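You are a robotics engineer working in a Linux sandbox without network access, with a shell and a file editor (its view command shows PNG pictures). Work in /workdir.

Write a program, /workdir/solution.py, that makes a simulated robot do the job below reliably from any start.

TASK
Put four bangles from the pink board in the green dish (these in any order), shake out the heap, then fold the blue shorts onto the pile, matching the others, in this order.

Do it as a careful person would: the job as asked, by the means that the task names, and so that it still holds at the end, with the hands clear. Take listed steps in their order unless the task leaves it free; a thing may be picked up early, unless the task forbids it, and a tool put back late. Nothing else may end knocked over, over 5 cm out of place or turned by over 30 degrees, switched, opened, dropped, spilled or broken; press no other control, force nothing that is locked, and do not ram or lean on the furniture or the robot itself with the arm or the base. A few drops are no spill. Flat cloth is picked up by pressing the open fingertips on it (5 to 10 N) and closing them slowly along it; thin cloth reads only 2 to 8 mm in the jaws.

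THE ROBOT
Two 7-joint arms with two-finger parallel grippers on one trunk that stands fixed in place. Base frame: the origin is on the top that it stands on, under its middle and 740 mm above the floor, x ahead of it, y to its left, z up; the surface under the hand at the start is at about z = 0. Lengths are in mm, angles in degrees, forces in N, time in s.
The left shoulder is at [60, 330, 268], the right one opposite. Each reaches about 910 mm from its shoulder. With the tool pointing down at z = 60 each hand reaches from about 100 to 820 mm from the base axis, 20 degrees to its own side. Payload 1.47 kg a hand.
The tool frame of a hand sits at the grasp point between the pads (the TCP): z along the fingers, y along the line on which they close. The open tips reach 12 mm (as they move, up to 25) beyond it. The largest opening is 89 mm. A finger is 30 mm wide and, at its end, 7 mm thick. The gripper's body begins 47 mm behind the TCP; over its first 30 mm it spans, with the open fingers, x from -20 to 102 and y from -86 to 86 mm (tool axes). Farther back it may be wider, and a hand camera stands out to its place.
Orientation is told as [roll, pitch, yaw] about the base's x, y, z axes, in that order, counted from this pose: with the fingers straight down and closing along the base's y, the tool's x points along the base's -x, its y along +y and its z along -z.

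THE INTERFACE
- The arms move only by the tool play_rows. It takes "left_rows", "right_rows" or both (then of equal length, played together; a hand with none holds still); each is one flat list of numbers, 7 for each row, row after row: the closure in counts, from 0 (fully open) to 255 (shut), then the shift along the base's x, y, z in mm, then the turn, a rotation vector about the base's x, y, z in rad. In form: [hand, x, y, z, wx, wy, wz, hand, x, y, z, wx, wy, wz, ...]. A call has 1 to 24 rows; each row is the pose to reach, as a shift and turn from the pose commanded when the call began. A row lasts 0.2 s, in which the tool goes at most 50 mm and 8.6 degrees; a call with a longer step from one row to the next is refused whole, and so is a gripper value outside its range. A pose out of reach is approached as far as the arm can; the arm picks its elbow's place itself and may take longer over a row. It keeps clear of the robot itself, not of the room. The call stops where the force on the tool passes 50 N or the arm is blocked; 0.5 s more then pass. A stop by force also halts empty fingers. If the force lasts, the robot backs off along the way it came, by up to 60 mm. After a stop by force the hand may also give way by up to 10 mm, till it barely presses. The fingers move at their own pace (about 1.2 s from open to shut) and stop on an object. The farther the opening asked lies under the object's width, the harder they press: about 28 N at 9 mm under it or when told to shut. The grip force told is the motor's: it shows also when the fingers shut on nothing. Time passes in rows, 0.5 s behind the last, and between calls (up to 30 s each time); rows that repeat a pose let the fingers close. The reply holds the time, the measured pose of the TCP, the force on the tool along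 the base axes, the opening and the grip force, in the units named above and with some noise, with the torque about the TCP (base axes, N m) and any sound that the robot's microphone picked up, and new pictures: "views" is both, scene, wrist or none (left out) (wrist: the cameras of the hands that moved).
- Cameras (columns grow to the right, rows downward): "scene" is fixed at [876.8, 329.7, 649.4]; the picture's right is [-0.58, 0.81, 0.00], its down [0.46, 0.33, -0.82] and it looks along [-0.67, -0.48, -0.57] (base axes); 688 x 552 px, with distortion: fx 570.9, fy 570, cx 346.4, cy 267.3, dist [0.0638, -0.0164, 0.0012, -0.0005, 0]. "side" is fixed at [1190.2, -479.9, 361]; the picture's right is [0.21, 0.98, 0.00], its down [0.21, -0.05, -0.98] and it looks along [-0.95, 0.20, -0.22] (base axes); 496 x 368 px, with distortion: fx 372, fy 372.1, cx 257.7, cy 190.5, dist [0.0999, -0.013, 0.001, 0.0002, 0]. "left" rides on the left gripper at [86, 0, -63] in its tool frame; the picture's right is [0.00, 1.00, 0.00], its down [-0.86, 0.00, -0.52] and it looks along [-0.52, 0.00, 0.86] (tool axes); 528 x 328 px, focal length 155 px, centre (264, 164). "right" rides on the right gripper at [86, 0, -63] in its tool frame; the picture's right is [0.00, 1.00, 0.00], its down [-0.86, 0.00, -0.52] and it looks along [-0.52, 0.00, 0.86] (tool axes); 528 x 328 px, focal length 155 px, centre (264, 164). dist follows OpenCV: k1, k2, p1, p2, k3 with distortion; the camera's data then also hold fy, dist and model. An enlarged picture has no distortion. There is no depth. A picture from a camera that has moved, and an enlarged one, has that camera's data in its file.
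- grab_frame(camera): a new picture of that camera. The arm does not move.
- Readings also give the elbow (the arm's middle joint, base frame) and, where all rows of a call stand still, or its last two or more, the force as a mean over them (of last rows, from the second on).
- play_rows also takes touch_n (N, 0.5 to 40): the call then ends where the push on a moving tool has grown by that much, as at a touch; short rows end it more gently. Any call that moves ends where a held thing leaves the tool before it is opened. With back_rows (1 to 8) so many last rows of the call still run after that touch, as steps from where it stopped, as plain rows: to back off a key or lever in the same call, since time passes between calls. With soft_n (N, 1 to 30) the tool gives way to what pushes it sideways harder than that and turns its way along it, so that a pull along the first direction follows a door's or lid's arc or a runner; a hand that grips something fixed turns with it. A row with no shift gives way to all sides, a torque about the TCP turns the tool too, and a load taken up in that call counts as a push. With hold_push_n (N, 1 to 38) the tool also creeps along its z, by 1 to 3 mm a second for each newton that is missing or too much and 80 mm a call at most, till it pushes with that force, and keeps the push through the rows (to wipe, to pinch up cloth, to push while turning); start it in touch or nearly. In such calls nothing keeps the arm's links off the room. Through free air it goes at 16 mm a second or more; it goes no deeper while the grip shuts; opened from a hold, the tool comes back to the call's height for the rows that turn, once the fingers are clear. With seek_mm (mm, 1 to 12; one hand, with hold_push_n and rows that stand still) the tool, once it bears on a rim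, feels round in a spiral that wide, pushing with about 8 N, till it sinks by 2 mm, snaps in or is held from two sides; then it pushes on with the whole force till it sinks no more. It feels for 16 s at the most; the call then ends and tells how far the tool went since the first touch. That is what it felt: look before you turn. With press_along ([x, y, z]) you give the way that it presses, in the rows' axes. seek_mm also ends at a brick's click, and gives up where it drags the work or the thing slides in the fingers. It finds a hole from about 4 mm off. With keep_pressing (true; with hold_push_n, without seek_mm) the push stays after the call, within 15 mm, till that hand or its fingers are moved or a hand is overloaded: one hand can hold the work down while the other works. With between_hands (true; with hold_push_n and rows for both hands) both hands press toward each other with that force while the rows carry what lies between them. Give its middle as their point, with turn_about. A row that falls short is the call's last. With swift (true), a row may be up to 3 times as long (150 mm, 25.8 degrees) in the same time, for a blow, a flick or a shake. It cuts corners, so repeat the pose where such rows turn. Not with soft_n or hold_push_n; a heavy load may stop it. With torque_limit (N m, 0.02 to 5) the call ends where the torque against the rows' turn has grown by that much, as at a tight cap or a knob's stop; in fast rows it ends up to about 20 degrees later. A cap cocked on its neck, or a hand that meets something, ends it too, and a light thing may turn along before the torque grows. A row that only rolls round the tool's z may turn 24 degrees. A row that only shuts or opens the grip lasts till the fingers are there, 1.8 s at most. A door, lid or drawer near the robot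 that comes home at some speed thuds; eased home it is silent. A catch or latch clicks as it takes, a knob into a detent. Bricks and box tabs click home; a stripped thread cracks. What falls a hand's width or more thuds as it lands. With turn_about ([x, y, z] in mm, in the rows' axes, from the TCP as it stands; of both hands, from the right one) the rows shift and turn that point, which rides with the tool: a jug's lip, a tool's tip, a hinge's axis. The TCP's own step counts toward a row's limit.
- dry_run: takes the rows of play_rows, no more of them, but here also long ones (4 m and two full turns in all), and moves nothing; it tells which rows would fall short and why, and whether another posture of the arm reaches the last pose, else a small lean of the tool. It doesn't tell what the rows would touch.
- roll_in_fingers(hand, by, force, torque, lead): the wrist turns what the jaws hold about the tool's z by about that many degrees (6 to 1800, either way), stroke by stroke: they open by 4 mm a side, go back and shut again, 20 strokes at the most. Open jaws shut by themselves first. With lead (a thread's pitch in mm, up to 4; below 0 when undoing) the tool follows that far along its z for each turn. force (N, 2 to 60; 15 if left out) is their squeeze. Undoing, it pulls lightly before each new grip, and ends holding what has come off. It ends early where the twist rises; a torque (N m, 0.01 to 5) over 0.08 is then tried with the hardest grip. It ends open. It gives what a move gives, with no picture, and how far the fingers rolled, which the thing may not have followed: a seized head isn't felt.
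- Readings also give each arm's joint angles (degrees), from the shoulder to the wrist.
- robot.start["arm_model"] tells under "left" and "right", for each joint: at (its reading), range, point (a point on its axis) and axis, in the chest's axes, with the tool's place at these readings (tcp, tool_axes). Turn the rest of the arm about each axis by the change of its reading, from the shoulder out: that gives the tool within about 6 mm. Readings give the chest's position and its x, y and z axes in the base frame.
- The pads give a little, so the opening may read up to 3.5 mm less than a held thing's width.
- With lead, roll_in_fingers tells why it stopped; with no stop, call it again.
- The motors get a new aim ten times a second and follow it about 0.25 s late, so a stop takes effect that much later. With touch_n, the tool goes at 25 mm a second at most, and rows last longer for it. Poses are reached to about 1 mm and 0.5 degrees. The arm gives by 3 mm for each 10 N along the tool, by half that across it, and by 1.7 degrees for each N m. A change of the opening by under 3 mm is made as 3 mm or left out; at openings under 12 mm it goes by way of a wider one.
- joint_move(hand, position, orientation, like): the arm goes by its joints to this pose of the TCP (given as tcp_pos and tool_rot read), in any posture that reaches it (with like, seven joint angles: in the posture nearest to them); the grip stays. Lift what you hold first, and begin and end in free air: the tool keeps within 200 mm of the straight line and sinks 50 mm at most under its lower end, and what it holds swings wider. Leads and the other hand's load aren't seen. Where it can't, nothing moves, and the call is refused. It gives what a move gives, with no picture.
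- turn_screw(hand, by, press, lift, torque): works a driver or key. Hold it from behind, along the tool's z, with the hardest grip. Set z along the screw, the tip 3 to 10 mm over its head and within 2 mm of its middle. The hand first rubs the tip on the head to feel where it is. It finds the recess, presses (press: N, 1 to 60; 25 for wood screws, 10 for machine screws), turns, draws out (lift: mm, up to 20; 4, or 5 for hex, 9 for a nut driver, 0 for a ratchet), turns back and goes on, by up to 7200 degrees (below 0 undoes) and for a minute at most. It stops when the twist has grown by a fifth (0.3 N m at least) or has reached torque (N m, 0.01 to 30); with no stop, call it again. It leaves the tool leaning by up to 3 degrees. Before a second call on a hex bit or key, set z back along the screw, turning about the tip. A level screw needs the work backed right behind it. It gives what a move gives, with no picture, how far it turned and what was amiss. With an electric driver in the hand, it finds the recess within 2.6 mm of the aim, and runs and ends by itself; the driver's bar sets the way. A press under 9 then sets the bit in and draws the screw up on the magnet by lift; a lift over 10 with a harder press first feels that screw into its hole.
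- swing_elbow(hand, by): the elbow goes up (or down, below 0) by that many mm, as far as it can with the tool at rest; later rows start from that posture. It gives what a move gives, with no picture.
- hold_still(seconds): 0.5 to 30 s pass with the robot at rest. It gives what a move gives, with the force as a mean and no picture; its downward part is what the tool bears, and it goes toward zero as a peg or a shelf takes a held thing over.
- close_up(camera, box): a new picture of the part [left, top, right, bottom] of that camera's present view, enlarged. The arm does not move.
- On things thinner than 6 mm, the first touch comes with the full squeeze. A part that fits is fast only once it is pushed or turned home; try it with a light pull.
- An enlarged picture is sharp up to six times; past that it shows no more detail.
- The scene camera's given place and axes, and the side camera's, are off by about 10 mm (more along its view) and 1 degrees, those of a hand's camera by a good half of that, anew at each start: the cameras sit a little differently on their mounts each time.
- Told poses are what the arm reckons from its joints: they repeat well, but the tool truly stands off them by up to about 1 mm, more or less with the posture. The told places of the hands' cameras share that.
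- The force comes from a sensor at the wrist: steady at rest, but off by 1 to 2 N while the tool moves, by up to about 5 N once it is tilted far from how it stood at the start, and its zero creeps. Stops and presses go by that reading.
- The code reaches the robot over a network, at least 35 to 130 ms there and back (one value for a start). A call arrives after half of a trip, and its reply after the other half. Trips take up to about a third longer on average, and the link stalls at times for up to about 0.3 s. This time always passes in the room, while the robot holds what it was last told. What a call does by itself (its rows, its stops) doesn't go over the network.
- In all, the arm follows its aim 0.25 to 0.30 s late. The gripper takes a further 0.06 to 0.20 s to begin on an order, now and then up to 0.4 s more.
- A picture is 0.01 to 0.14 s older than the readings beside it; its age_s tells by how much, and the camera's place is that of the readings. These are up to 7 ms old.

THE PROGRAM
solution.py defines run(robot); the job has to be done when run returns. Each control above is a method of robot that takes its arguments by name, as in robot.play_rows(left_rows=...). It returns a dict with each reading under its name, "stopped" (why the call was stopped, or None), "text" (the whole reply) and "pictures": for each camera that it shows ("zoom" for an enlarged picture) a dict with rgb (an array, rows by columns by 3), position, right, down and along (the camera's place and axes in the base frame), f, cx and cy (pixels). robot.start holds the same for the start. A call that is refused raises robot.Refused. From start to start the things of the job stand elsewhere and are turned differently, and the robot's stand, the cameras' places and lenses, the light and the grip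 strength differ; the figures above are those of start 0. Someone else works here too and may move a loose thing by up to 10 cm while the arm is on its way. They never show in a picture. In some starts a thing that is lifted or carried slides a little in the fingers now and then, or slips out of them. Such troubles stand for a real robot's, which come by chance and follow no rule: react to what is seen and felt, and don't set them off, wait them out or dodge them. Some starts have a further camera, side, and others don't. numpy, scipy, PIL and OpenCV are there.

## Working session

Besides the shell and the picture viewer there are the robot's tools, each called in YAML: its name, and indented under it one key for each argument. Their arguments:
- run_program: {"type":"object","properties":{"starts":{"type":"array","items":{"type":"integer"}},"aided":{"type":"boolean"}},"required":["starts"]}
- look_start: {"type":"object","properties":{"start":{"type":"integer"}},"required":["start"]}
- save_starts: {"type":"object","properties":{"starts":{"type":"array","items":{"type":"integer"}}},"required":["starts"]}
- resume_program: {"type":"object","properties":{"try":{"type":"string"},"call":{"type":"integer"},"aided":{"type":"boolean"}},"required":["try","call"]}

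Start 0 reads:
time: 0.0
left_tcp_pos: [389.2, -39.2, 307.5]
left_tool_rot: [0.1, 0.0, 0.0]
left_force: [0.0, 0.0, 0.0]
left_ft_torque: [0.0, 0.0, 0.0]
left_finger_gap: 88.8
left_grasp_force: 0.0
left_joint angles: [44.6, 3.0, 3.8, 100.3, -0.2, 76.8, -131.6]
left_elbow: [106.1, 280.1, 558.0]
right_tcp_pos: [358.5, -495.8, 372.0]
right_tool_rot: [0.0, 0.0, 0.0]
right_force: [0.0, 0.0, 0.0]
right_ft_torque: [0.0, 0.0, 0.0]
right_finger_gap: 88.8
right_grasp_force: 0.0
right_joint angles: [-58.8, -28.3, 21.7, 117.7, 10.1, 88.9, 140.2]
right_elbow: [27.1, -238.2, 549.2]
chest position: [0.1, 0.1, 267.7]
chest axes: [[1.0, -0.0002, 0.0], [0.0002, 1.0, 0.0], [0.0, 0.0, 1.0]]
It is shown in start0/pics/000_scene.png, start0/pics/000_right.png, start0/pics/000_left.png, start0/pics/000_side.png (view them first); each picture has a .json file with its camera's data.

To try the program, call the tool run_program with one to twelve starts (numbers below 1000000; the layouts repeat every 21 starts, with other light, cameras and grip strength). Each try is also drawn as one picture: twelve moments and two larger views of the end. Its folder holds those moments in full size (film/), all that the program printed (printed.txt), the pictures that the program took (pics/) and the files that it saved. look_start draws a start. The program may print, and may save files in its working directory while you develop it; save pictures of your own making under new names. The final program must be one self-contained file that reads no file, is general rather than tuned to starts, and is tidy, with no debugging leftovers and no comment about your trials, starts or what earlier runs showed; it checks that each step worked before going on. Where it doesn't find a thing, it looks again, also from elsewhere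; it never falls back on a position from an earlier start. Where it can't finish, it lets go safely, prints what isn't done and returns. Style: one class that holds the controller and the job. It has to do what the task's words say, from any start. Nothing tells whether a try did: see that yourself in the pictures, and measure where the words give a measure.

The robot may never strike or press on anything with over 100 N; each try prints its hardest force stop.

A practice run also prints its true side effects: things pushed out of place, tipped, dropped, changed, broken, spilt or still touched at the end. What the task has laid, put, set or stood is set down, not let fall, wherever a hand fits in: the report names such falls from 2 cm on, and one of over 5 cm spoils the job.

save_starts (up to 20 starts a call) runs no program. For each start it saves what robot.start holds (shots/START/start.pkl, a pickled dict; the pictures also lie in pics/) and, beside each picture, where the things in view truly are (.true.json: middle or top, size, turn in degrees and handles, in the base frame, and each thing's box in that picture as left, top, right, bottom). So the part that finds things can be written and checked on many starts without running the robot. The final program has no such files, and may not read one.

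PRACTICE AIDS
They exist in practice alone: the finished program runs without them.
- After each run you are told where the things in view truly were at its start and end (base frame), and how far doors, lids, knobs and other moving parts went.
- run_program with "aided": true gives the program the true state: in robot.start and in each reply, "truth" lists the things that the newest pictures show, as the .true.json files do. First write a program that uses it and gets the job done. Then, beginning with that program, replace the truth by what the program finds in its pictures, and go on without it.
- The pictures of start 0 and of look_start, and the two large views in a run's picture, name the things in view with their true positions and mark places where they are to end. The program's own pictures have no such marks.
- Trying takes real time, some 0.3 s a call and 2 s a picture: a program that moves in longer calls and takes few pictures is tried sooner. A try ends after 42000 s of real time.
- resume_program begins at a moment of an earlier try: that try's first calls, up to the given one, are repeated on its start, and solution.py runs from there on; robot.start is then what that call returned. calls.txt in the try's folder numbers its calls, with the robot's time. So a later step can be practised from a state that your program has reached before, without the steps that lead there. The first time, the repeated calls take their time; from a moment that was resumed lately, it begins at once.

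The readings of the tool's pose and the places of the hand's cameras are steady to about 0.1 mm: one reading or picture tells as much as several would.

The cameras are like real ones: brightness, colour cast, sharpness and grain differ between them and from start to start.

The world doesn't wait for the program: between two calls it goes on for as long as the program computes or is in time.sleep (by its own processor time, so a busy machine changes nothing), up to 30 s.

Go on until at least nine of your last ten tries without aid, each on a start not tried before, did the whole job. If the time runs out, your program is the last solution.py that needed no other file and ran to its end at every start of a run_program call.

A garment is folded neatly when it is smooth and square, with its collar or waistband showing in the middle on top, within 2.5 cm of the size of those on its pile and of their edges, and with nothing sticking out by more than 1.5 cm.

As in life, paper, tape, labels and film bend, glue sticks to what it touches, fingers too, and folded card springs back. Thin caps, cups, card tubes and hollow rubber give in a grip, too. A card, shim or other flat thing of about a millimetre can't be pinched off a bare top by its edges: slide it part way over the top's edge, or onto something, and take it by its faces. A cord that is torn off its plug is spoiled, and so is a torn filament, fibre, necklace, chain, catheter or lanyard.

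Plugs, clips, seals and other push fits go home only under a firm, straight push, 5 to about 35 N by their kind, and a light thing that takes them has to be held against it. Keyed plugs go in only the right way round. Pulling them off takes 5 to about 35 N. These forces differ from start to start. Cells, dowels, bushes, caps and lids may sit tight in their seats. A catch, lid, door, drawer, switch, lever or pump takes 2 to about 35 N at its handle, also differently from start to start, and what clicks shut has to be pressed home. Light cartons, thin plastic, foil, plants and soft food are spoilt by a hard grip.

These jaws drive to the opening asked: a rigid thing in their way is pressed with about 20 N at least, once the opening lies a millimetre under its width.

```bash
cd /workdir; ls -laR . | head -60; cat start0/pics/*.json; nproc; free -g; python3 -V; pip list 2>/dev/null
```

```text
.:
total 16
drwxr-xr-x  4 agent agent 4096 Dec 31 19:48 .
drwxr-xr-x 22 root  root  4096 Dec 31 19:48 ..
drwxr-xr-x  2 agent agent 4096 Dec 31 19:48 pics
drwxr-xr-x  3 agent agent 4096 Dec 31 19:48 start0

./pics:
total 8
drwxr-xr-x 2 agent agent 4096 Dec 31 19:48 .
drwxr-xr-x 4 agent agent 4096 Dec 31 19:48 ..

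./start0:
total 12
drwxr-xr-x 3 agent agent 4096 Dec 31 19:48 .
drwxr-xr-x 4 agent agent 4096 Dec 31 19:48 ..
drwxr-xr-x 2 agent agent 4096 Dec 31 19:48 pics

./start0/pics:
total 1356
drwxr-xr-x 2 agent agent   4096 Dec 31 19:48 .
drwxr-xr-x 3 agent agent   4096 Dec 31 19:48 ..
-rw-r--r-- 1 agent agent    192 Jan  1  1970 000_left.json
-rw-r--r-- 1 agent agent 278011 Jan  1  1970 000_left.png
-rw-r--r-- 1 agent agent    193 Jan  1  1970 000_right.json
-rw-r--r-- 1 agent agent 234091 Jan  1  1970 000_right.png
-rw-r--r-- 1 agent agent    274 Jan  1  1970 000_scene.json
-rw-r--r-- 1 agent agent 569115 Jan  1  1970 000_scene.png
-rw-r--r-- 1 agent agent    270 Jan  1  1970 000_side.json
-rw-r--r-- 1 agent agent 274606 Jan  1  1970 000_side.png
{"position": [301.5, -40.0, 371.2], "right": [0.0013, 1.0, 0.0011], "down": [0.8561, -0.0017, 0.5167], "along": [0.5167, 0.0003, -0.8561], "f": 154.8, "cx": 264.0, "cy": 164.0, "age_s": 0.091}{"position": [271.9, -495.1, 435.0], "right": [0.0004, 1.0, 0.0009], "down": [0.8556, -0.0008, 0.5177], "along": [0.5177, 0.0007, -0.8556], "f": 154.8, "cx": 264.0, "cy": 164.0, "age_s": 0.085}{"position": [876.8, 329.7, 649.4], "right": [-0.5833, 0.8123, 0.0], "down": [0.4612, 0.3312, -0.8231], "along": [-0.6686, -0.4801, -0.5678], "f": 570.9, "cx": 346.4, "cy": 267.3, "fy": 570.0, "dist": [0.0638, -0.0164, 0.0012, -0.0005, 0], "model": "radial", "age_s": 0.093}{"position": [1190.2, -479.9, 361.0], "right": [0.208, 0.9781, 0.0], "down": [0.2134, -0.0454, -0.9759], "along": [-0.9546, 0.203, -0.2181], "f": 372.0, "cx": 257.7, "cy": 190.5, "fy": 372.1, "dist": [0.0999, -0.013, 0.001, 0.0002, 0], "model": "radial", "age_s": 0.108}2
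               total        used        free      shared  buff/cache   available
Mem:               3           0           3           0           0           3
Swap:              0           0           0
Python 3.13.15
```

View /workdir/start0/pics/000_scene.png

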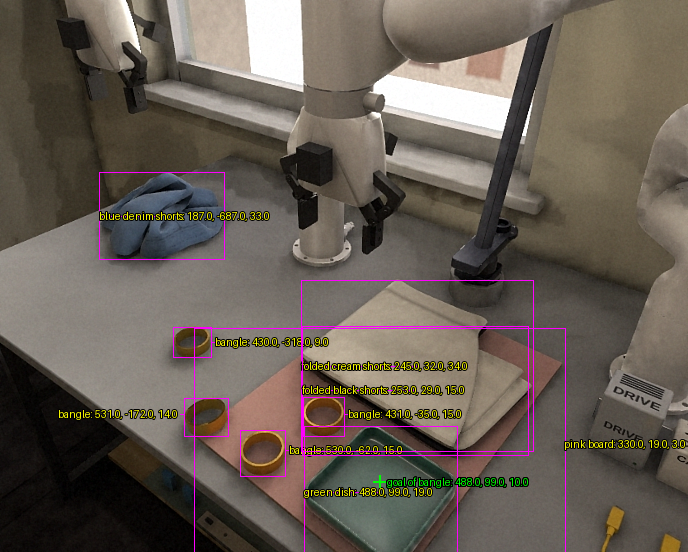

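View /workdir/start0/pics/000_right.png

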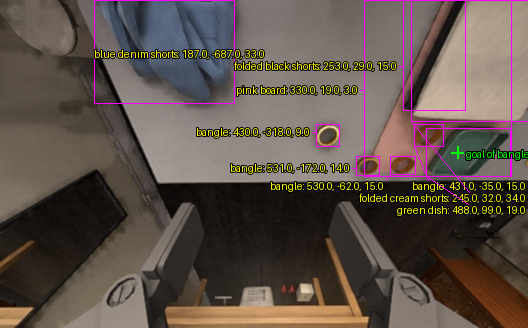

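View /workdir/start0/pics/000_left.png

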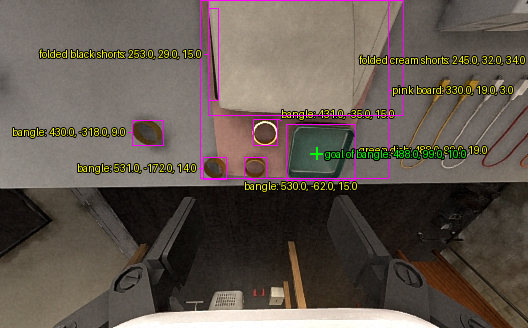

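View /workdir/start0/pics/000_side.png

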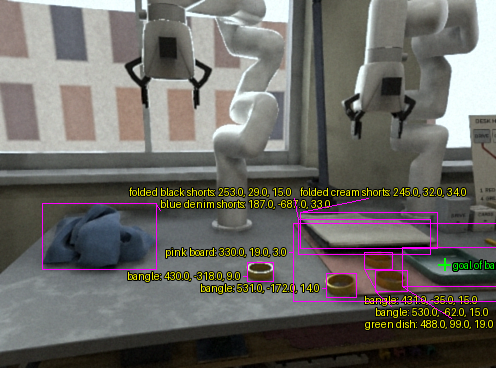

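save_starts:
  starts: [0,1,2,3,4,5,6,7,8,9,10,11,12,13,14,15,16,17,18,19]

```text
shots/0: start.pkl, pics/000_scene.true.json, pics/000_right.true.json, pics/000_left.true.json, pics/000_side.true.json
shots/1: start.pkl, pics/000_scene.true.json, pics/000_right.true.json, pics/000_left.true.json, pics/000_side.true.json
shots/2: start.pkl, pics/000_scene.true.json, pics/000_right.true.json, pics/000_left.true.json, pics/000_side.true.json
shots/3: start.pkl, pics/000_scene.true.json, pics/000_right.true.json, pics/000_left.true.json, pics/000_side.true.json
shots/4: start.pkl, pics/000_scene.true.json, pics/000_right.true.json, pics/000_left.true.json, pics/000_side.true.json
shots/5: start.pkl, pics/000_scene.true.json, pics/000_right.true.json, pics/000_left.true.json, pics/000_side.true.json
shots/6: start.pkl, pics/000_scene.true.json, pics/000_right.true.json, pics/000_left.true.json, pics/000_side.true.json
shots/7: start.pkl, pics/000_scene.true.json, pics/000_right.true.json, pics/000_left.true.json, pics/000_side.true.json
shots/8: start.pkl, pics/000_scene.true.json, pics/000_right.true.json, pics/000_left.true.json, pics/000_side.true.json
shots/9: start.pkl, pics/000_scene.true.json, pics/000_right.true.json, pics/000_left.true.json, pics/000_side.true.json
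shots/10: start.pkl, pics/000_scene.true.json, pics/000_right.true.json, pics/000_left.true.json, pics/000_side.true.json
shots/11: start.pkl, pics/000_scene.true.json, pics/000_right.true.json, pics/000_left.true.json, pics/000_side.true.json
shots/12: start.pkl, pics/000_scene.true.json, pics/000_right.true.json, pics/000_left.true.json, pics/000_side.true.json
shots/13: start.pkl, pics/000_scene.true.json, pics/000_right.true.json, pics/000_left.true.json, pics/000_side.true.json
shots/14: start.pkl, pics/000_scene.true.json, pics/000_right.true.json, pics/000_left.true.json, pics/000_side.true.json
shots/15: start.pkl, pics/000_scene.true.json, pics/000_right.true.json, pics/000_left.true.json, pics/000_side.true.json
shots/16: start.pkl, pics/000_scene.true.json, pics/000_right.true.json, pics/000_left.true.json, pics/000_side.true.json
shots/17: start.pkl, pics/000_scene.true.json, pics/000_right.true.json, pics/000_left.true.json, pics/000_side.true.json
shots/18: start.pkl, pics/000_scene.true.json, pics/000_right.true.json, pics/000_left.true.json, pics/000_side.true.json
shots/19: start.pkl, pics/000_scene.true.json, pics/000_right.true.json, pics/000_left.true.json, pics/000_side.true.json
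```

look_start:
  start: 1

```text
time: 0.0
left_tcp_pos: [317.0, -46.5, 371.8]
left_tool_rot: [0.0, 0.0, 0.0]
left_force: [0.0, 0.0, 0.0]
left_ft_torque: [0.0, 0.0, 0.0]
left_finger_gap: 88.8
left_grasp_force: 0.0
left_joint angles: [50.4, -3.8, 5.0, 97.6, 0.4, 86.2, -124.6]
left_elbow: [76.9, 301.9, 564.0]
right_tcp_pos: [449.6, -446.7, 292.5]
right_tool_rot: [0.0, 0.0, 0.0]
right_force: [0.0, 0.0, 0.0]
right_ft_torque: [0.0, 0.0, 0.0]
right_finger_gap: 88.8
right_grasp_force: 0.0
right_joint angles: [-68.9, -20.8, 45.0, 120.4, 15.0, 75.1, 150.2]
right_elbow: [69.8, -252.1, 554.9]
chest position: [-0.0, 0.0, 268.0]
chest axes: [[1.0, -0.0002, 0.0], [0.0002, 1.0, 0.0], [0.0, 0.0, 1.0]]
pictures: runs/002_start1/pics/000_scene.png, runs/002_start1/pics/000_right.png, runs/002_start1/pics/000_left.png, runs/002_start1/pics/000_side.png
```

```bash
cd /workdir; ls shots/0 shots/0/pics; cat shots/0/pics/000_scene.true.json; echo; python3 -c "
import pickle
s=pickle.load(open('shots/0/start.pkl','rb'))
for k,v in s.items():
    if k=='pictures':
        for c,p in v.items(): print(c,{a:(b if a!='rgb' else b.shape) for a,b in p.items()})
    else: print(k,v)
"; python3 -c "import cv2,scipy,numpy,PIL;print(cv2.__version__,scipy.__version__,numpy.__version__,PIL.__version__)"; python3 -c "import matplotlib"; python3 -c "import sklearn"; which gcc g++ cc
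```

```text
shots/0:
pics
start.pkl

shots/0/pics:
000_left.json
000_left.png
000_left.true.json
000_right.json
000_right.png
000_right.true.json
000_scene.json
000_scene.png
000_scene.true.json
000_side.json
000_side.png
000_side.true.json
{"time_s": 0.0, "things": [{"name": "bangle", "centre": [531.0, -172.0, 14.0], "size": [58.0, 57.0, 18.0], "yaw": 71.0, "tilt": 10, "foot_top_z": [-1.0, 29.0], "box": [184, 398, 228, 436]}, {"name": "keep dish", "top": [488.0, 99.0, 10.0], "size": [137.0, 137.0], "yaw": 86.0}, {"name": "bangle", "centre": [431.0, -35.0, 15.0], "size": [58.0, 57.0, 18.0], "yaw": -94.0, "tilt": 0, "foot_top_z": [6.0, 24.0], "box": [303, 397, 344, 436]}, {"name": "bangle", "centre": [530.0, -62.0, 15.0], "size": [58.0, 57.0, 18.0], "yaw": 27.0, "tilt": 0, "foot_top_z": [6.0, 24.0], "box": [240, 430, 285, 476]}, {"name": "bangle", "centre": [430.0, -318.0, 9.0], "size": [58.0, 57.0, 18.0], "yaw": 39.0, "tilt": 0, "foot_top_z": [0.0, 18.0], "box": [173, 327, 211, 357]}, {"name": "blue denim shorts", "centre": [187.0, -687.0, 33.0], "corners": [[340.0, -646.0, 15.0], [138.0, -562.0, 5.0], [26.0, -744.0, 4.0], [280.0, -796.0, 6.0]], "top_z": 113.0, "own_corners": [[115.0, -749.0, 1.0], [232.0, -732.0, 1.0], [238.0, -666.0, 3.0], [64.0, -624.0, 6.0]], "lies_open": 0.24, "neck": [225.0, -589.0, 1.0], "box": [99, 172, 224, 259]}, {"name": "folded cream shorts", "centre": [245.0, 32.0, 34.0], "size": [319.0, 280.0, 19.0], "yaw": 88.0, "tilt": 0, "foot_top_z": [25.0, 43.0], "box": [301, 280, 533, 451]}, {"name": "pink board", "centre": [330.0, 19.0, 3.0], "size": [340.0, 480.0, 6.0], "yaw": 86.0, "tilt": 0, "foot_top_z": [0.0, 6.0], "box": [194, 328, 565, 556]}, {"name": "folded black shorts", "centre": [253.0, 29.0, 15.0], "size": [319.0, 280.0, 19.0], "yaw": 85.0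, "tilt": 0, "foot_top_z": [4.0, 26.0], "box": [302, 326, 528, 455]}, {"name": "green dish", "centre": [488.0, 99.0, 19.0], "size": [145.0, 145.0, 25.0], "yaw": 86.0, "tilt": 0, "foot_top_z": [6.0, 31.0], "box": [304, 426, 457, 555]}]}
stopped None
text time: 0.0
left_tcp_pos: [389.2, -39.2, 307.5]
left_tool_rot: [0.1, 0.0, 0.0]
left_force: [0.0, 0.0, 0.0]
left_ft_torque: [0.0, 0.0, 0.0]
left_finger_gap: 88.8
left_grasp_force: 0.0
left_joint angles: [44.6, 3.0, 3.8, 100.3, -0.2, 76.8, -131.6]
left_elbow: [106.1, 280.1, 558.0]
right_tcp_pos: [358.5, -495.8, 372.0]
right_tool_rot: [0.0, 0.0, 0.0]
right_force: [0.0, 0.0, 0.0]
right_ft_torque: [0.0, 0.0, 0.0]
right_finger_gap: 88.8
right_grasp_force: 0.0
right_joint angles: [-58.8, -28.3, 21.7, 117.7, 10.1, 88.9, 140.2]
right_elbow: [27.1, -238.2, 549.2]
chest position: [0.1, 0.1, 267.7]
chest axes: [[1.0, -0.0002, 0.0], [0.0002, 1.0, 0.0], [0.0, 0.0, 1.0]]
time 0.0
left_tcp_pos [389.2, -39.2, 307.5]
left_tool_rot [0.1, 0.0, 0.0]
left_force [0.0, 0.0, 0.0]
left_ft_torque [0.0, 0.0, 0.0]
left_finger_gap 88.8
left_grasp_force 0.0
left_joint angles [44.6, 3.0, 3.8, 100.3, -0.2, 76.8, -131.6]
left_elbow [106.1, 280.1, 558.0]
right_tcp_pos [358.5, -495.8, 372.0]
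right_tool_rot [0.0, 0.0, 0.0]
right_force [0.0, 0.0, 0.0]
right_ft_torque [0.0, 0.0, 0.0]
right_finger_gap 88.8
right_grasp_force 0.0
right_joint angles [-58.8, -28.3, 21.7, 117.7, 10.1, 88.9, 140.2]
right_elbow [27.1, -238.2, 549.2]
chest position [0.1, 0.1, 267.7]
chest axes [[1.0, -0.0002, 0.0], [0.0002, 1.0, 0.0], [0.0, 0.0, 1.0]]
scene {'position': array([876.8, 329.7, 649.4]), 'right': array([-0.5833,  0.8123,  0.    ]), 'down': array([ 0.4612,  0.3312, -0.8231]), 'along': array([-0.6686, -0.4801, -0.5678]), 'f': 570.9, 'cx': 346.4, 'cy': 267.3, 'fy': 570.0, 'dist': array([ 0.0638, -0.0164,  0.0012, -0.0005,  0.    ]), 'model': 'radial', 'age_s': 0.093, 'rgb': (552, 688, 3)}
right {'position': array([ 271.9, -495.1,  435. ]), 'right': array([4.e-04, 1.e+00, 9.e-04]), 'down': array([ 8.556e-01, -8.000e-04,  5.177e-01]), 'along': array([ 5.177e-01,  7.000e-04, -8.556e-01]), 'f': 154.8, 'cx': 264.0, 'cy': 164.0, 'age_s': 0.085, 'rgb': (328, 528, 3)}
left {'position': array([301.5, -40. , 371.2]), 'right': array([0.0013, 1.    , 0.0011]), 'down': array([ 0.8561, -0.0017,  0.5167]), 'along': array([ 5.167e-01,  3.000e-04, -8.561e-01]), 'f': 154.8, 'cx': 264.0, 'cy': 164.0, 'age_s': 0.091, 'rgb': (328, 528, 3)}
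side {'position': array([1190.2, -479.9,  361. ]), 'right': array([0.208 , 0.9781, 0.    ]), 'down': array([ 0.2134, -0.0454, -0.9759]), 'along': array([-0.9546,  0.203 , -0.2181]), 'f': 372.0, 'cx': 257.7, 'cy': 190.5, 'fy': 372.1, 'dist': array([ 0.0999, -0.013 ,  0.001 ,  0.0002,  0.    ]), 'model': 'radial', 'age_s': 0.108, 'rgb': (368, 496, 3)}
arm_model {'left': {'at': [44.62, 3.02, 3.78, 100.3, -0.2, 76.76, -131.59], 'range': [[-175.0, 175.0], [-116.0, 118.0], [-175.0, 175.0], [-3.0, 181.0], [-175.0, 175.0], [-95.0, 178.0], [-175.0, 175.0]], 'point': [[60.0, 330.0, 0.0], [60.0, 330.0, 0.0], [71.0, 319.2, 292.6], [105.8, 280.0, 289.9], [339.0, 17.4, 286.4], [339.0, 17.4, 286.4], [389.3, -39.3, 189.3]], 'axis': [[0.0, 0.0, -1.0], [0.7024, 0.7118, 0.0], [-0.0375, 0.037, -0.9986], [0.7476, 0.6641, -0.0035], [-0.6457, 0.7281, 0.2302], [0.7482, 0.6635, 0.0], [0.0008, -0.0009, 1.0]], 'slides': [False, False, False, False, False, False, False], 'tcp': [389.2, -39.2, 39.5], 'tool_axes': [[-1.0, 0.0004, 0.0008], [0.0004, 1.0, 0.0009], [-0.0008, 0.0009, -1.0]]}, 'right': {'at': [-58.83, -28.3, 21.67, 117.71, 10.11, 88.9, 140.23], 'range': [[-175.0, 175.0], [-116.0, 118.0], [-175.0, 175.0], [-3.0, 181.0], [-175.0, 175.0], [-95.0, 178.0], [-175.0, 175.0]], 'point': [[60.0, -330.0, 0.0], [60.0, -330.0, 0.0], [-11.9, -211.2, 258.0], [26.9, -237.9, 281.2], [300.0, -447.4, 350.8], [300.0, -447.4, 350.8], [358.5, -495.9, 253.7]], 'axis': [[0.0, 0.0, 1.0], [0.8556, 0.5176, 0.0], [-0.2454, 0.4056, 0.8805], [0.6269, 0.7592, -0.175], [0.7687, -0.6393, -0.0195], [0.6394, 0.7689, 0.0005], [0.0001, 0.0005, -1.0]], 'slides': [False, False, False, False, False, False, False], 'tcp': [358.5, -495.8, 104.0], 'tool_axes': [[-1.0, -0.0004, -0.0001], [-0.0004, 1.0, 0.0005], [0.0001, 0.0005, -1.0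]]}}
4.12.0 1.16.1 2.3.5 12.3.0Traceback (most recent call last):
  File "<string>", line 1, in <module>
    import matplotlib
ModuleNotFoundError: No module named 'matplotlib'
Traceback (most recent call last):
  File "<string>", line 1, in <module>
    import sklearn
ModuleNotFoundError: No module named 'sklearn'
which: no gcc in (/usr/local/sbin:/usr/local/bin:/usr/sbin:/usr/bin:/sbin:/bin)
which: no g++ in (/usr/local/sbin:/usr/local/bin:/usr/sbin:/usr/bin:/sbin:/bin)
which: no cc in (/usr/local/sbin:/usr/local/bin:/usr/sbin:/usr/bin:/sbin:/bin)
```

```bash
cd /workdir; mkdir -p tmp tools; cat > tools/mont.py <<'E'
import sys,cv2,numpy as np
def mont(files,out,cols=3,scale=1.0,label=True):
    ims=[]
    for f in files:
        im=cv2.imread(f) if isinstance(f,str) else f
        if im is None: continue
        if scale!=1: im=cv2.resize(im,None,fx=scale,fy=scale,interpolation=cv2.INTER_AREA if scale<1 else cv2.INTER_CUBIC)
        im=im.copy()
        if label and isinstance(f,str): cv2.putText(im,'/'.join(f.split('/')[-3:]).replace('pics/','').replace('.png',''),(3,14),0,0.45,(0,255,255),1)
        ims.append(im)
    h=max(i.shape[0] for i in ims);w=max(i.shape[1] for i in ims)
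    rows=(len(ims)+cols-1)//cols
    M=np.zeros((rows*h,cols*w,3),np.uint8)
    for k,i in enumerate(ims): M[k//cols*h:k//cols*h+i.shape[0],k%cols*w:k%cols*w+i.shape[1]]=i
    cv2.imwrite(out,M)
if __name__=='__main__':
    mont(sys.argv[4:],sys.argv[1],int(sys.argv[2]),float(sys.argv[3]))
E
python3 tools/mont.py tmp/a.png 3 0.9 shots/{0,1,2,3,4,5}/pics/000_scene.png
python3 tools/mont.py tmp/b.png 4 0.7 shots/{6..19}/pics/000_scene.png
```

```text
(no output)
```

View /workdir/tmp/a.png

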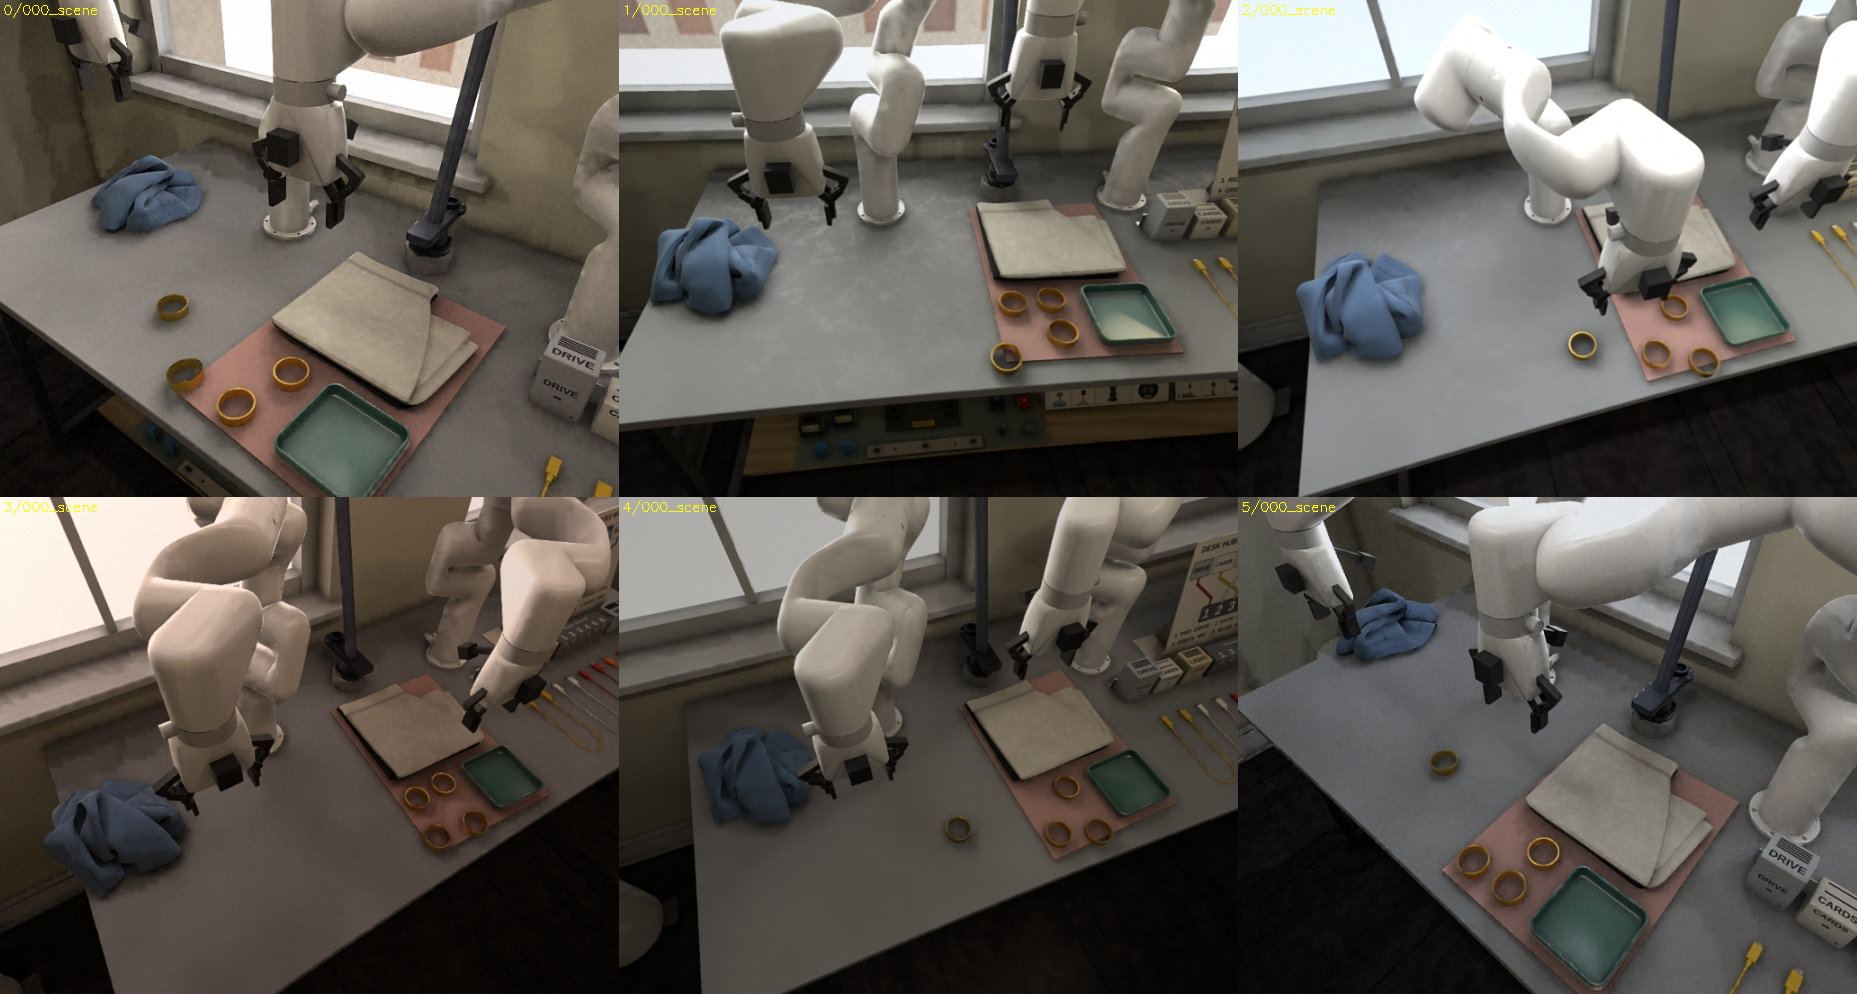

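View /workdir/tmp/b.png

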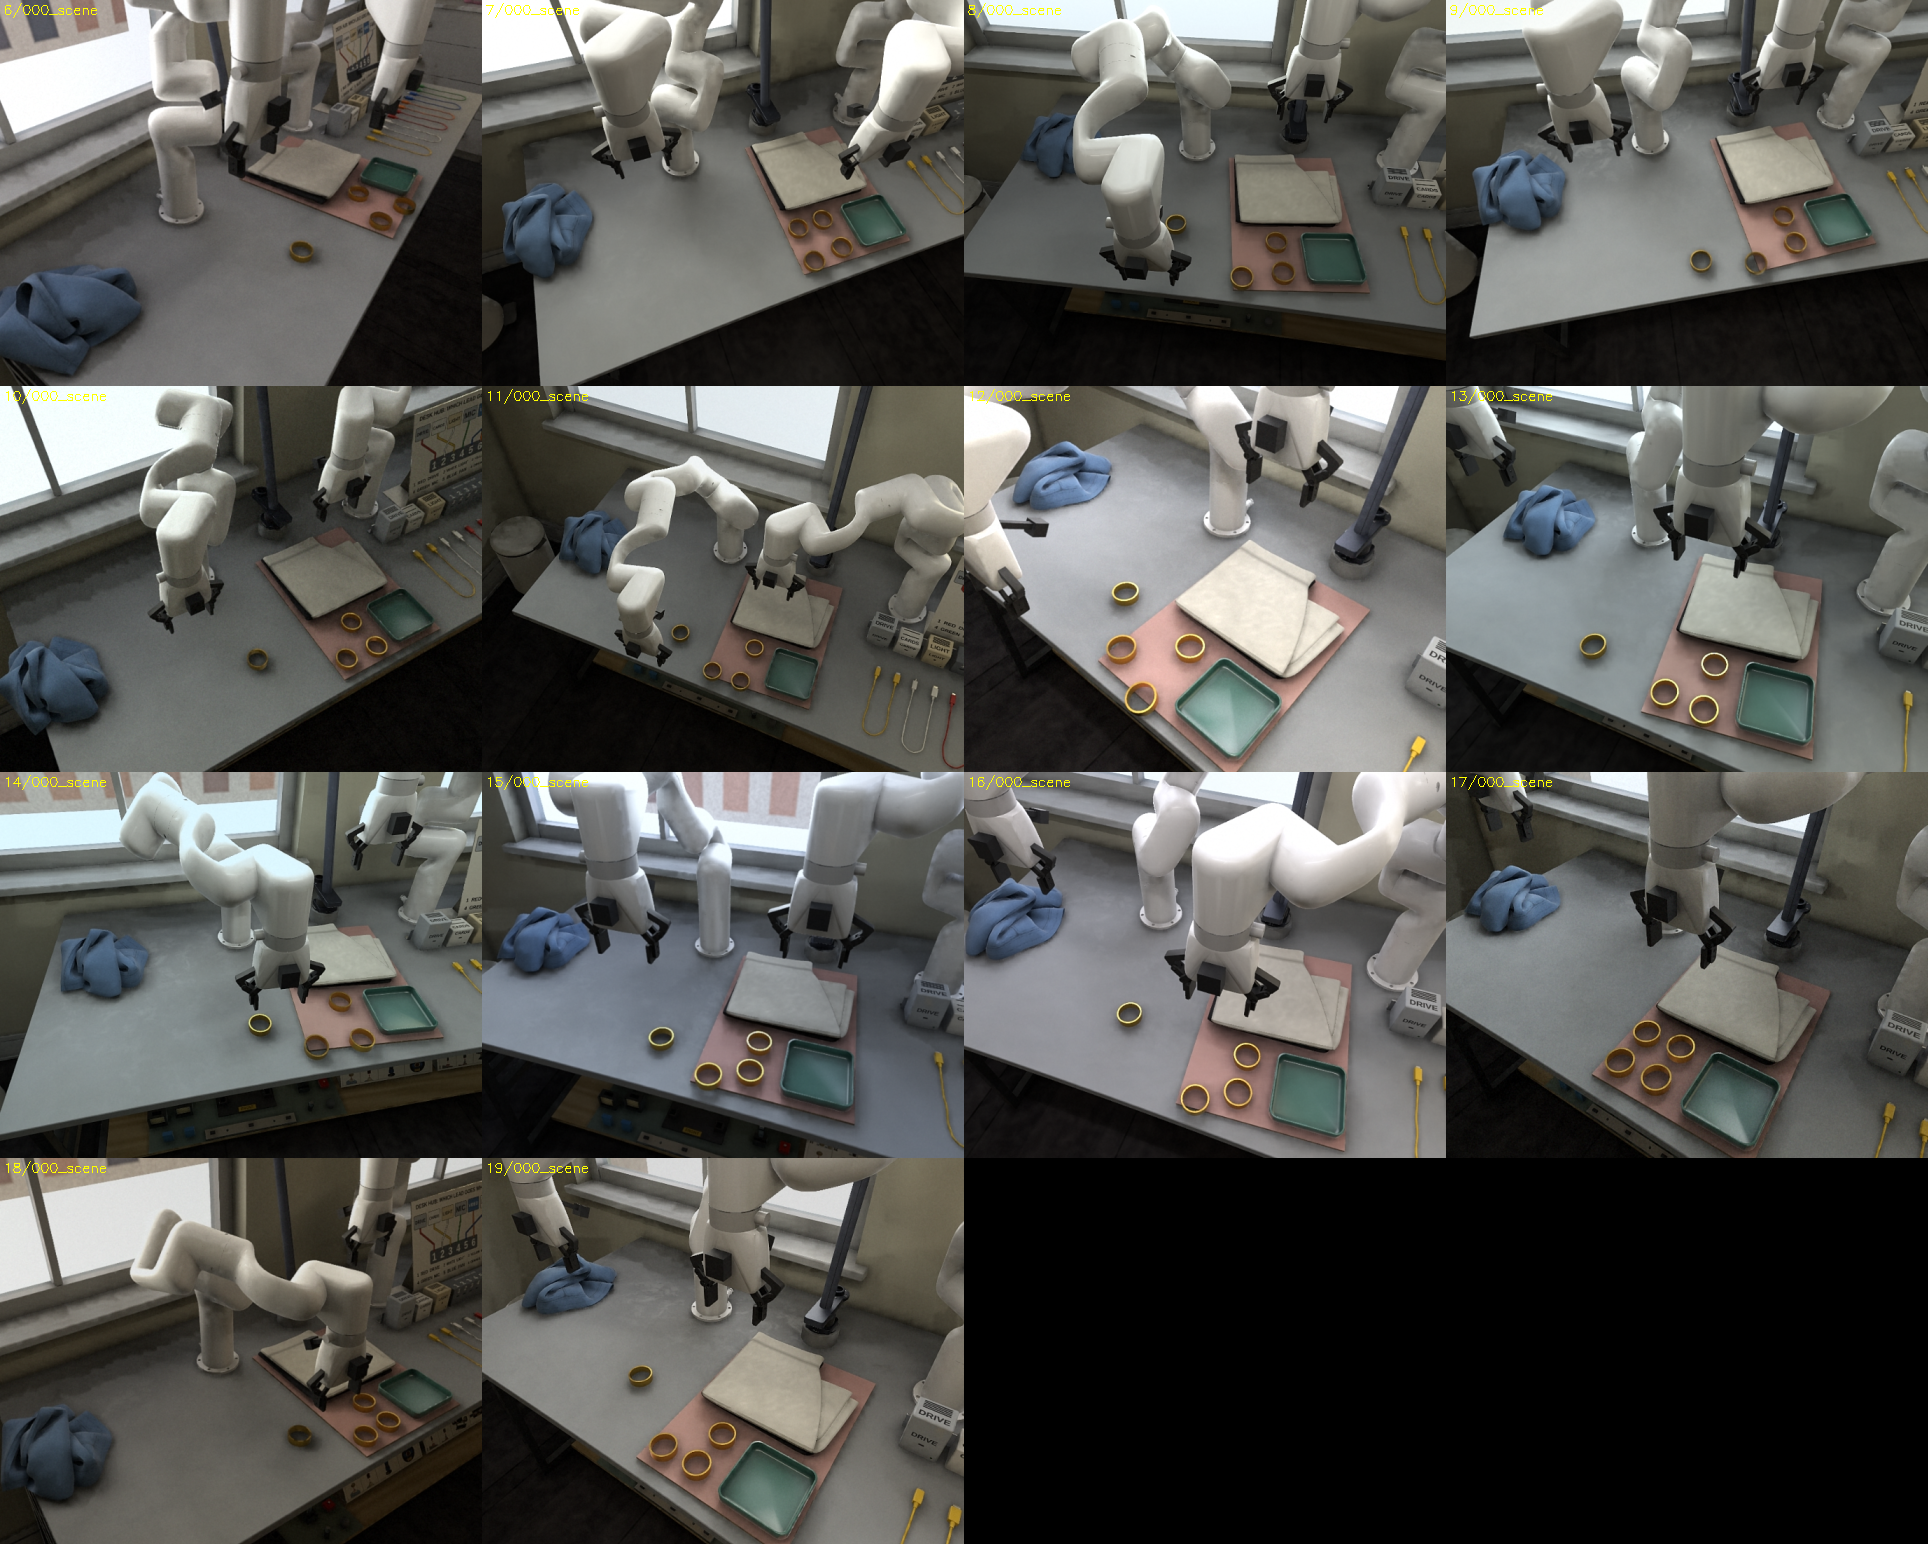

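```bash
cd /workdir; cat > tools/tab.py <<'E'
import json,glob,pickle,sys,numpy as np
for s in sorted(int(p.split('/')[1]) for p in glob.glob('shots/*')):
    T={}
    B=[]
    for f in glob.glob(f'shots/{s}/pics/*.true.json'):
        for t in json.load(open(f))['things']:
            if t['name']=='bangle':
                if t['centre'] not in [b['centre'] for b in B]: B.append(t)
            else: T[t['name']]=t
    st=pickle.load(open(f'shots/{s}/start.pkl','rb'))
    h=T['blue denim shorts']
    I=lambda a: np.array(a).astype(int).tolist()
    print(s,'cams',list(st['pictures']),'scene',I(st['pictures']['scene']['position']))
    print('  heap',I(h['centre']),'top',h['top_z'],'own',I(h['own_corners']),'neck',I(h['neck']),h['lies_open'])
    print('  ',[(k.split()[-2],I(v['centre']),v['yaw']) for k,v in T.items() if 'yaw' in v and 'centre' in v])
    print('  bang',[(I(b['centre']),b['tilt']) for b in B])
E
python3 tools/tab.py
```

```text
0 cams ['scene', 'right', 'left', 'side'] scene [876, 329, 649]
  heap [187, -687, 33] top 113.0 own [[115, -749, 1], [232, -732, 1], [238, -666, 3], [64, -624, 6]] neck [225, -589, 1] 0.24
   [('cream', [245, 32, 34], 88.0), ('pink', [330, 19, 3], 86.0), ('black', [253, 29, 15], 85.0), ('green', [488, 99, 19], 86.0)]
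  bang [([531, -172, 14], 10), ([431, -35, 15], 0), ([530, -62, 15], 0), ([430, -318, 9], 0)]
1 cams ['scene', 'right', 'left', 'side'] scene [1043, -297, 742]
  heap [241, -706, 33] top 113.0 own [[173, -774, 1], [288, -748, 1], [290, -682, 3], [114, -652, 6]] neck [272, -606, 1] 0.24
   [('cream', [232, 80, 34], 90.0), ('black', [242, 81, 15], 88.0), ('pink', [318, 71, 3], 89.0), ('green', [471, 159, 19], 89.0)]
  bang [([553, -103, 13], 8), ([424, -61, 15], 0), ([507, 18, 15], 0), ([421, 22, 15], 0)]
2 cams ['scene', 'right', 'left', 'side'] scene [858, -542, 893]
  heap [248, -807, 33] top 113.0 own [[186, -879, 1], [300, -845, 1], [296, -778, 3], [117, -763, 6]] neck [272, -704, 1] 0.24
   [('green', [486, -1, 19], 91.0), ('pink', [335, -92, 3], 91.0), ('cream', [249, -86, 34], 92.0), ('black', [259, -83, 15], 89.0)]
  bang [([571, -136, 15], 0), ([531, -223, 15], 0), ([472, -364, 9], 0), ([439, -139, 15], 0)]
3 cams ['scene', 'right', 'left', 'side'] scene [752, -605, 928]
  heap [143, -727, 33] top 113.0 own [[99, -812, 2], [201, -752, 1], [182, -689, 3], [5, -715, 6]] neck [142, -622, 1] 0.24
   [('green', [482, 121, 19], 87.0), ('pink', [326, 40, 3], 87.0), ('cream', [241, 52, 34], 88.0), ('black', [249, 50, 15], 85.0)]
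  bang [([527, -122, 15], 0), ([543, -23, 15], 0), ([427, -14, 15], 0), ([426, -96, 15], 0)]
4 cams ['scene', 'right', 'left', 'side'] scene [780, -446, 954]
  heap [115, -661, 33] top 113.0 own [[43, -723, 1], [160, -706, 1], [166, -640, 3], [-8, -598, 6]] neck [153, -563, 1] 0.24
   [('cream', [232, 79, 34], 95.0), ('black', [241, 85, 15], 92.0), ('pink', [318, 77, 3], 94.0), ('green', [464, 177, 19], 94.0)]
  bang [([429, -249, 9], 0), ([521, -43, 15], 0), ([425, 36, 15], 0), ([547, 45, 15], 0)]
5 cams ['scene', 'right', 'left', 'side'] scene [755, 334, 782]
  heap [173, -789, 27] top 110.0 own [[86, -826, -1], [205, -830, -14], [229, -781, 3], [72, -692, 6]] neck [237, -703, 1] 0.23
   [('cream', [240, 92, 34], 92.0), ('pink', [326, 86, 3], 91.0), ('black', [249, 95, 15], 89.0), ('green', [477, 178, 19], 91.0)]
  bang [([516, 38, 15], 0), ([522, -45, 15], 0), ([401, -269, 9], 0), ([430, 39, 15], 0)]
6 cams ['scene', 'right', 'left', 'side'] scene [687, -925, 715]
  heap [98, -720, 33] top 113.0 own [[54, -805, 1], [156, -746, 1], [138, -682, 3], [-40, -708, 6]] neck [97, -615, 1] 0.24
   [('pink', [331, 74, 3], 93.0), ('green', [479, 171, 19], 93.0), ('cream', [245, 77, 34], 94.0), ('black', [254, 83, 15], 91.0)]
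  bang [([564, 55, 15], 0), ([533, -49, 15], 0), ([414, -273, 9], 0), ([438, 31, 15], 0)]
7 cams ['scene', 'right', 'left', 'side'] scene [804, -461, 969]
  heap [166, -776, 30] top 113.0 own [[79, -813, 2], [196, -830, -5], [221, -770, 3], [67, -679, 6]] neck [232, -693, 1] 0.24
   [('green', [480, 144, 19], 88.0), ('pink', [325, 60, 3], 88.0), ('cream', [240, 70, 34], 89.0), ('black', [249, 70, 15], 87.0)]
  bang [([428, -74, 15], 0), ([536, -79, 15], 0), ([427, 8, 15], 0), ([526, 16, 15], 0)]
8 cams ['scene', 'right', 'left', 'side'] scene [1015, -163, 891]
  heap [107, -794, 33] top 113.0 own [[29, -850, 1], [147, -843, 1], [159, -777, 3], [-11, -721, 6]] neck [153, -700, 1] 0.24
   [('cream', [232, -22, 34], 98.0), ('black', [240, -19, 15], 95.0), ('pink', [318, -20, 3], 96.0), ('green', [459, 86, 19], 96.0)]
  bang [([426, -56, 15], 0), ([517, -38, 15], 0), ([544, -143, 15], 0), ([395, -342, 9], 0)]
9 cams ['scene', 'right', 'left', 'side'] scene [879, -343, 923]
  heap [197, -739, 33] top 113.0 own [[130, -808, 2], [245, -780, 1], [246, -714, 3], [69, -688, 6]] neck [226, -639, 1] 0.24
   [('cream', [232, 58, 34], 96.0), ('black', [240, 63, 15], 93.0), ('pink', [318, 58, 3], 94.0), ('green', [462, 159, 19], 94.0)]
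  bang [([518, -243, 9], 0), ([425, 18, 15], 0), ([550, -99, 13], 9), ([511, 22, 15], 0)]
10 cams ['scene', 'right', 'left', 'side'] scene [1001, -700, 1234]
  heap [196, -817, 30] top 111.0 own [[136, -885, -12], [248, -853, 1], [243, -786, 3], [64, -775, 6]] neck [218, -713, 1] 0.24
   [('cream', [258, 44, 34], 90.0), ('black', [268, 45, 15], 88.0), ('pink', [344, 35, 3], 89.0), ('green', [497, 123, 19], 89.0)]
  bang [([412, -311, 9], 0), ([447, -14, 15], 0), ([537, -101, 15], 0), ([546, -4, 15], 0)]
11 cams ['scene', 'right', 'left', 'side'] scene [1215, 164, 1546]
  heap [230, -821, 33] top 113.0 own [[180, -903, 1], [286, -851, 1], [272, -786, 3], [93, -800, 6]] neck [236, -717, 1] 0.24
   [('cream', [229, -47, 34], 95.0), ('pink', [315, -49, 3], 93.0), ('green', [461, 50, 19], 93.0), ('black', [237, -41, 15], 92.0)]
  bang [([462, -340, 9], 0), ([547, -88, 15], 0), ([421, -91, 15], 0), ([550, -183, 15], 0)]
12 cams ['scene', 'right', 'left', 'side'] scene [847, 240, 762]
  heap [220, -822, 33] top 113.0 own [[132, -859, 1], [249, -879, 1], [275, -817, 3], [122, -725, 6]] neck [287, -741, 1] 0.24
   [('cream', [254, -65, 34], 90.0), ('black', [264, -65, 15], 87.0), ('pink', [340, -75, 3], 88.0), ('green', [495, 10, 19], 88.0)]
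  bang [([531, -229, 15], 0), ([419, -339, 9], 0), ([582, -120, 15], 13), ([442, -126, 15], 0)]
13 cams ['scene', 'right', 'left', 'side'] scene [881, 134, 783]
  heap [137, -642, 33] top 113.0 own [[80, -719, 1], [190, -677, 1], [182, -611, 3], [3, -608, 6]] neck [153, -539, 1] 0.24
   [('green', [458, 147, 19], 97.0), ('pink', [318, 39, 3], 97.0), ('cream', [232, 36, 34], 98.0), ('black', [240, 38, 15], 96.0)]
  bang [([427, 5, 15], 0), ([528, -69, 15], 0), ([482, -272, 9], 0), ([531, 19, 15], 0)]
14 cams ['scene', 'right', 'left', 'side'] scene [1028, -487, 741]
  heap [122, -752, 33] top 113.0 own [[52, -817, 1], [168, -797, 1], [173, -730, 3], [-2, -693, 6]] neck [158, -654, 1] 0.24
   [('cream', [230, -41, 34], 87.0), ('black', [238, -43, 15], 85.0), ('pink', [315, -54, 3], 86.0), ('green', [472, 26, 19], 86.0)]
  bang [([415, -108, 15], 0), ([448, -338, 9], 0), ([544, -106, 15], 0), ([542, -221, 14], 9)]
15 cams ['scene', 'right', 'left', 'side'] scene [1040, -2, 710]
  heap [214, -847, 32] top 113.0 own [[151, -919, 2], [265, -885, 1], [262, -819, 3], [84, -802, 6]] neck [239, -745, 1] 0.24
   [('green', [475, 39, 19], 91.0), ('pink', [324, -53, 3], 91.0), ('cream', [239, -47, 34], 92.0), ('black', [248, -44, 15], 89.0)]
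  bang [([551, -183, 15], 0), ([479, -325, 9], 0), ([515, -100, 15], 0), ([429, -100, 15], 0)]
16 cams ['scene', 'right', 'left', 'side'] scene [857, 87, 856]
  heap [230, -715, 33] top 113.0 own [[137, -740, 1], [250, -775, 1], [285, -718, 3], [146, -605, 6]] neck [307, -644, 1] 0.24
   [('green', [467, 179, 19], 94.0), ('pink', [322, 78, 3], 94.0), ('cream', [236, 80, 34], 95.0), ('black', [244, 84, 15], 93.0)]
  bang [([429, 38, 15], 0), ([515, 42, 15], 0), ([413, -258, 9], 0), ([557, -37, 15], 0)]
17 cams ['scene', 'right', 'left', 'side'] scene [858, 238, 681]
  heap [236, -782, 33] top 113.0 own [[180, -860, 2], [290, -816, 1], [281, -750, 3], [102, -750, 6]] neck [251, -678, 1] 0.24
   [('green', [479, 94, 19], 91.0), ('pink', [329, 1, 3], 91.0), ('cream', [243, 6, 34], 93.0), ('black', [252, 10, 15], 90.0)]
  bang [([439, -127, 15], 0), ([527, -128, 15], 0), ([520, -45, 15], 0), ([434, -45, 15], 0)]
18 cams ['scene', 'right', 'left', 'side'] scene [1154, -987, 942]
  heap [151, -845, 33] top 113.0 own [[59, -872, 1], [173, -905, 1], [206, -847, 3], [65, -737, 6]] neck [227, -772, 1] 0.24
   [('cream', [259, -59, 34], 91.0), ('black', [269, -58, 15], 88.0), ('pink', [345, -67, 3], 90.0), ('green', [497, 21, 19], 90.0)]
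  bang [([539, -202, 15], 0), ([534, -119, 15], 0), ([443, -331, 9], 0), ([448, -116, 15], 0)]
19 cams ['scene', 'right', 'left', 'side'] scene [846, 264, 700]
  heap [224, -784, 33] top 113.0 own [[132, -810, 1], [245, -844, 1], [279, -787, 3], [140, -675, 6]] neck [300, -712, 1] 0.24
   [('cream', [248, 26, 34], 91.0), ('pink', [334, 19, 3], 90.0), ('black', [258, 28, 15], 88.0), ('green', [486, 108, 19], 90.0)]
  bang [([524, -32, 15], 0), ([399, -304, 9], 0), ([528, -115, 15], 0), ([438, -30, 15], 0)]
```

```bash
cd /workdir; python3 tools/mont.py tmp/a.png 3 1 shots/{0,1,2,3,4,5}/pics/000_right.png shots/{0,1,2,3,4,5}/pics/000_left.png; python3 tools/mont.py tmp/b.png 3 1 shots/{0,1,2,3,4,5}/pics/000_side.png
```

```text
(no output)
```

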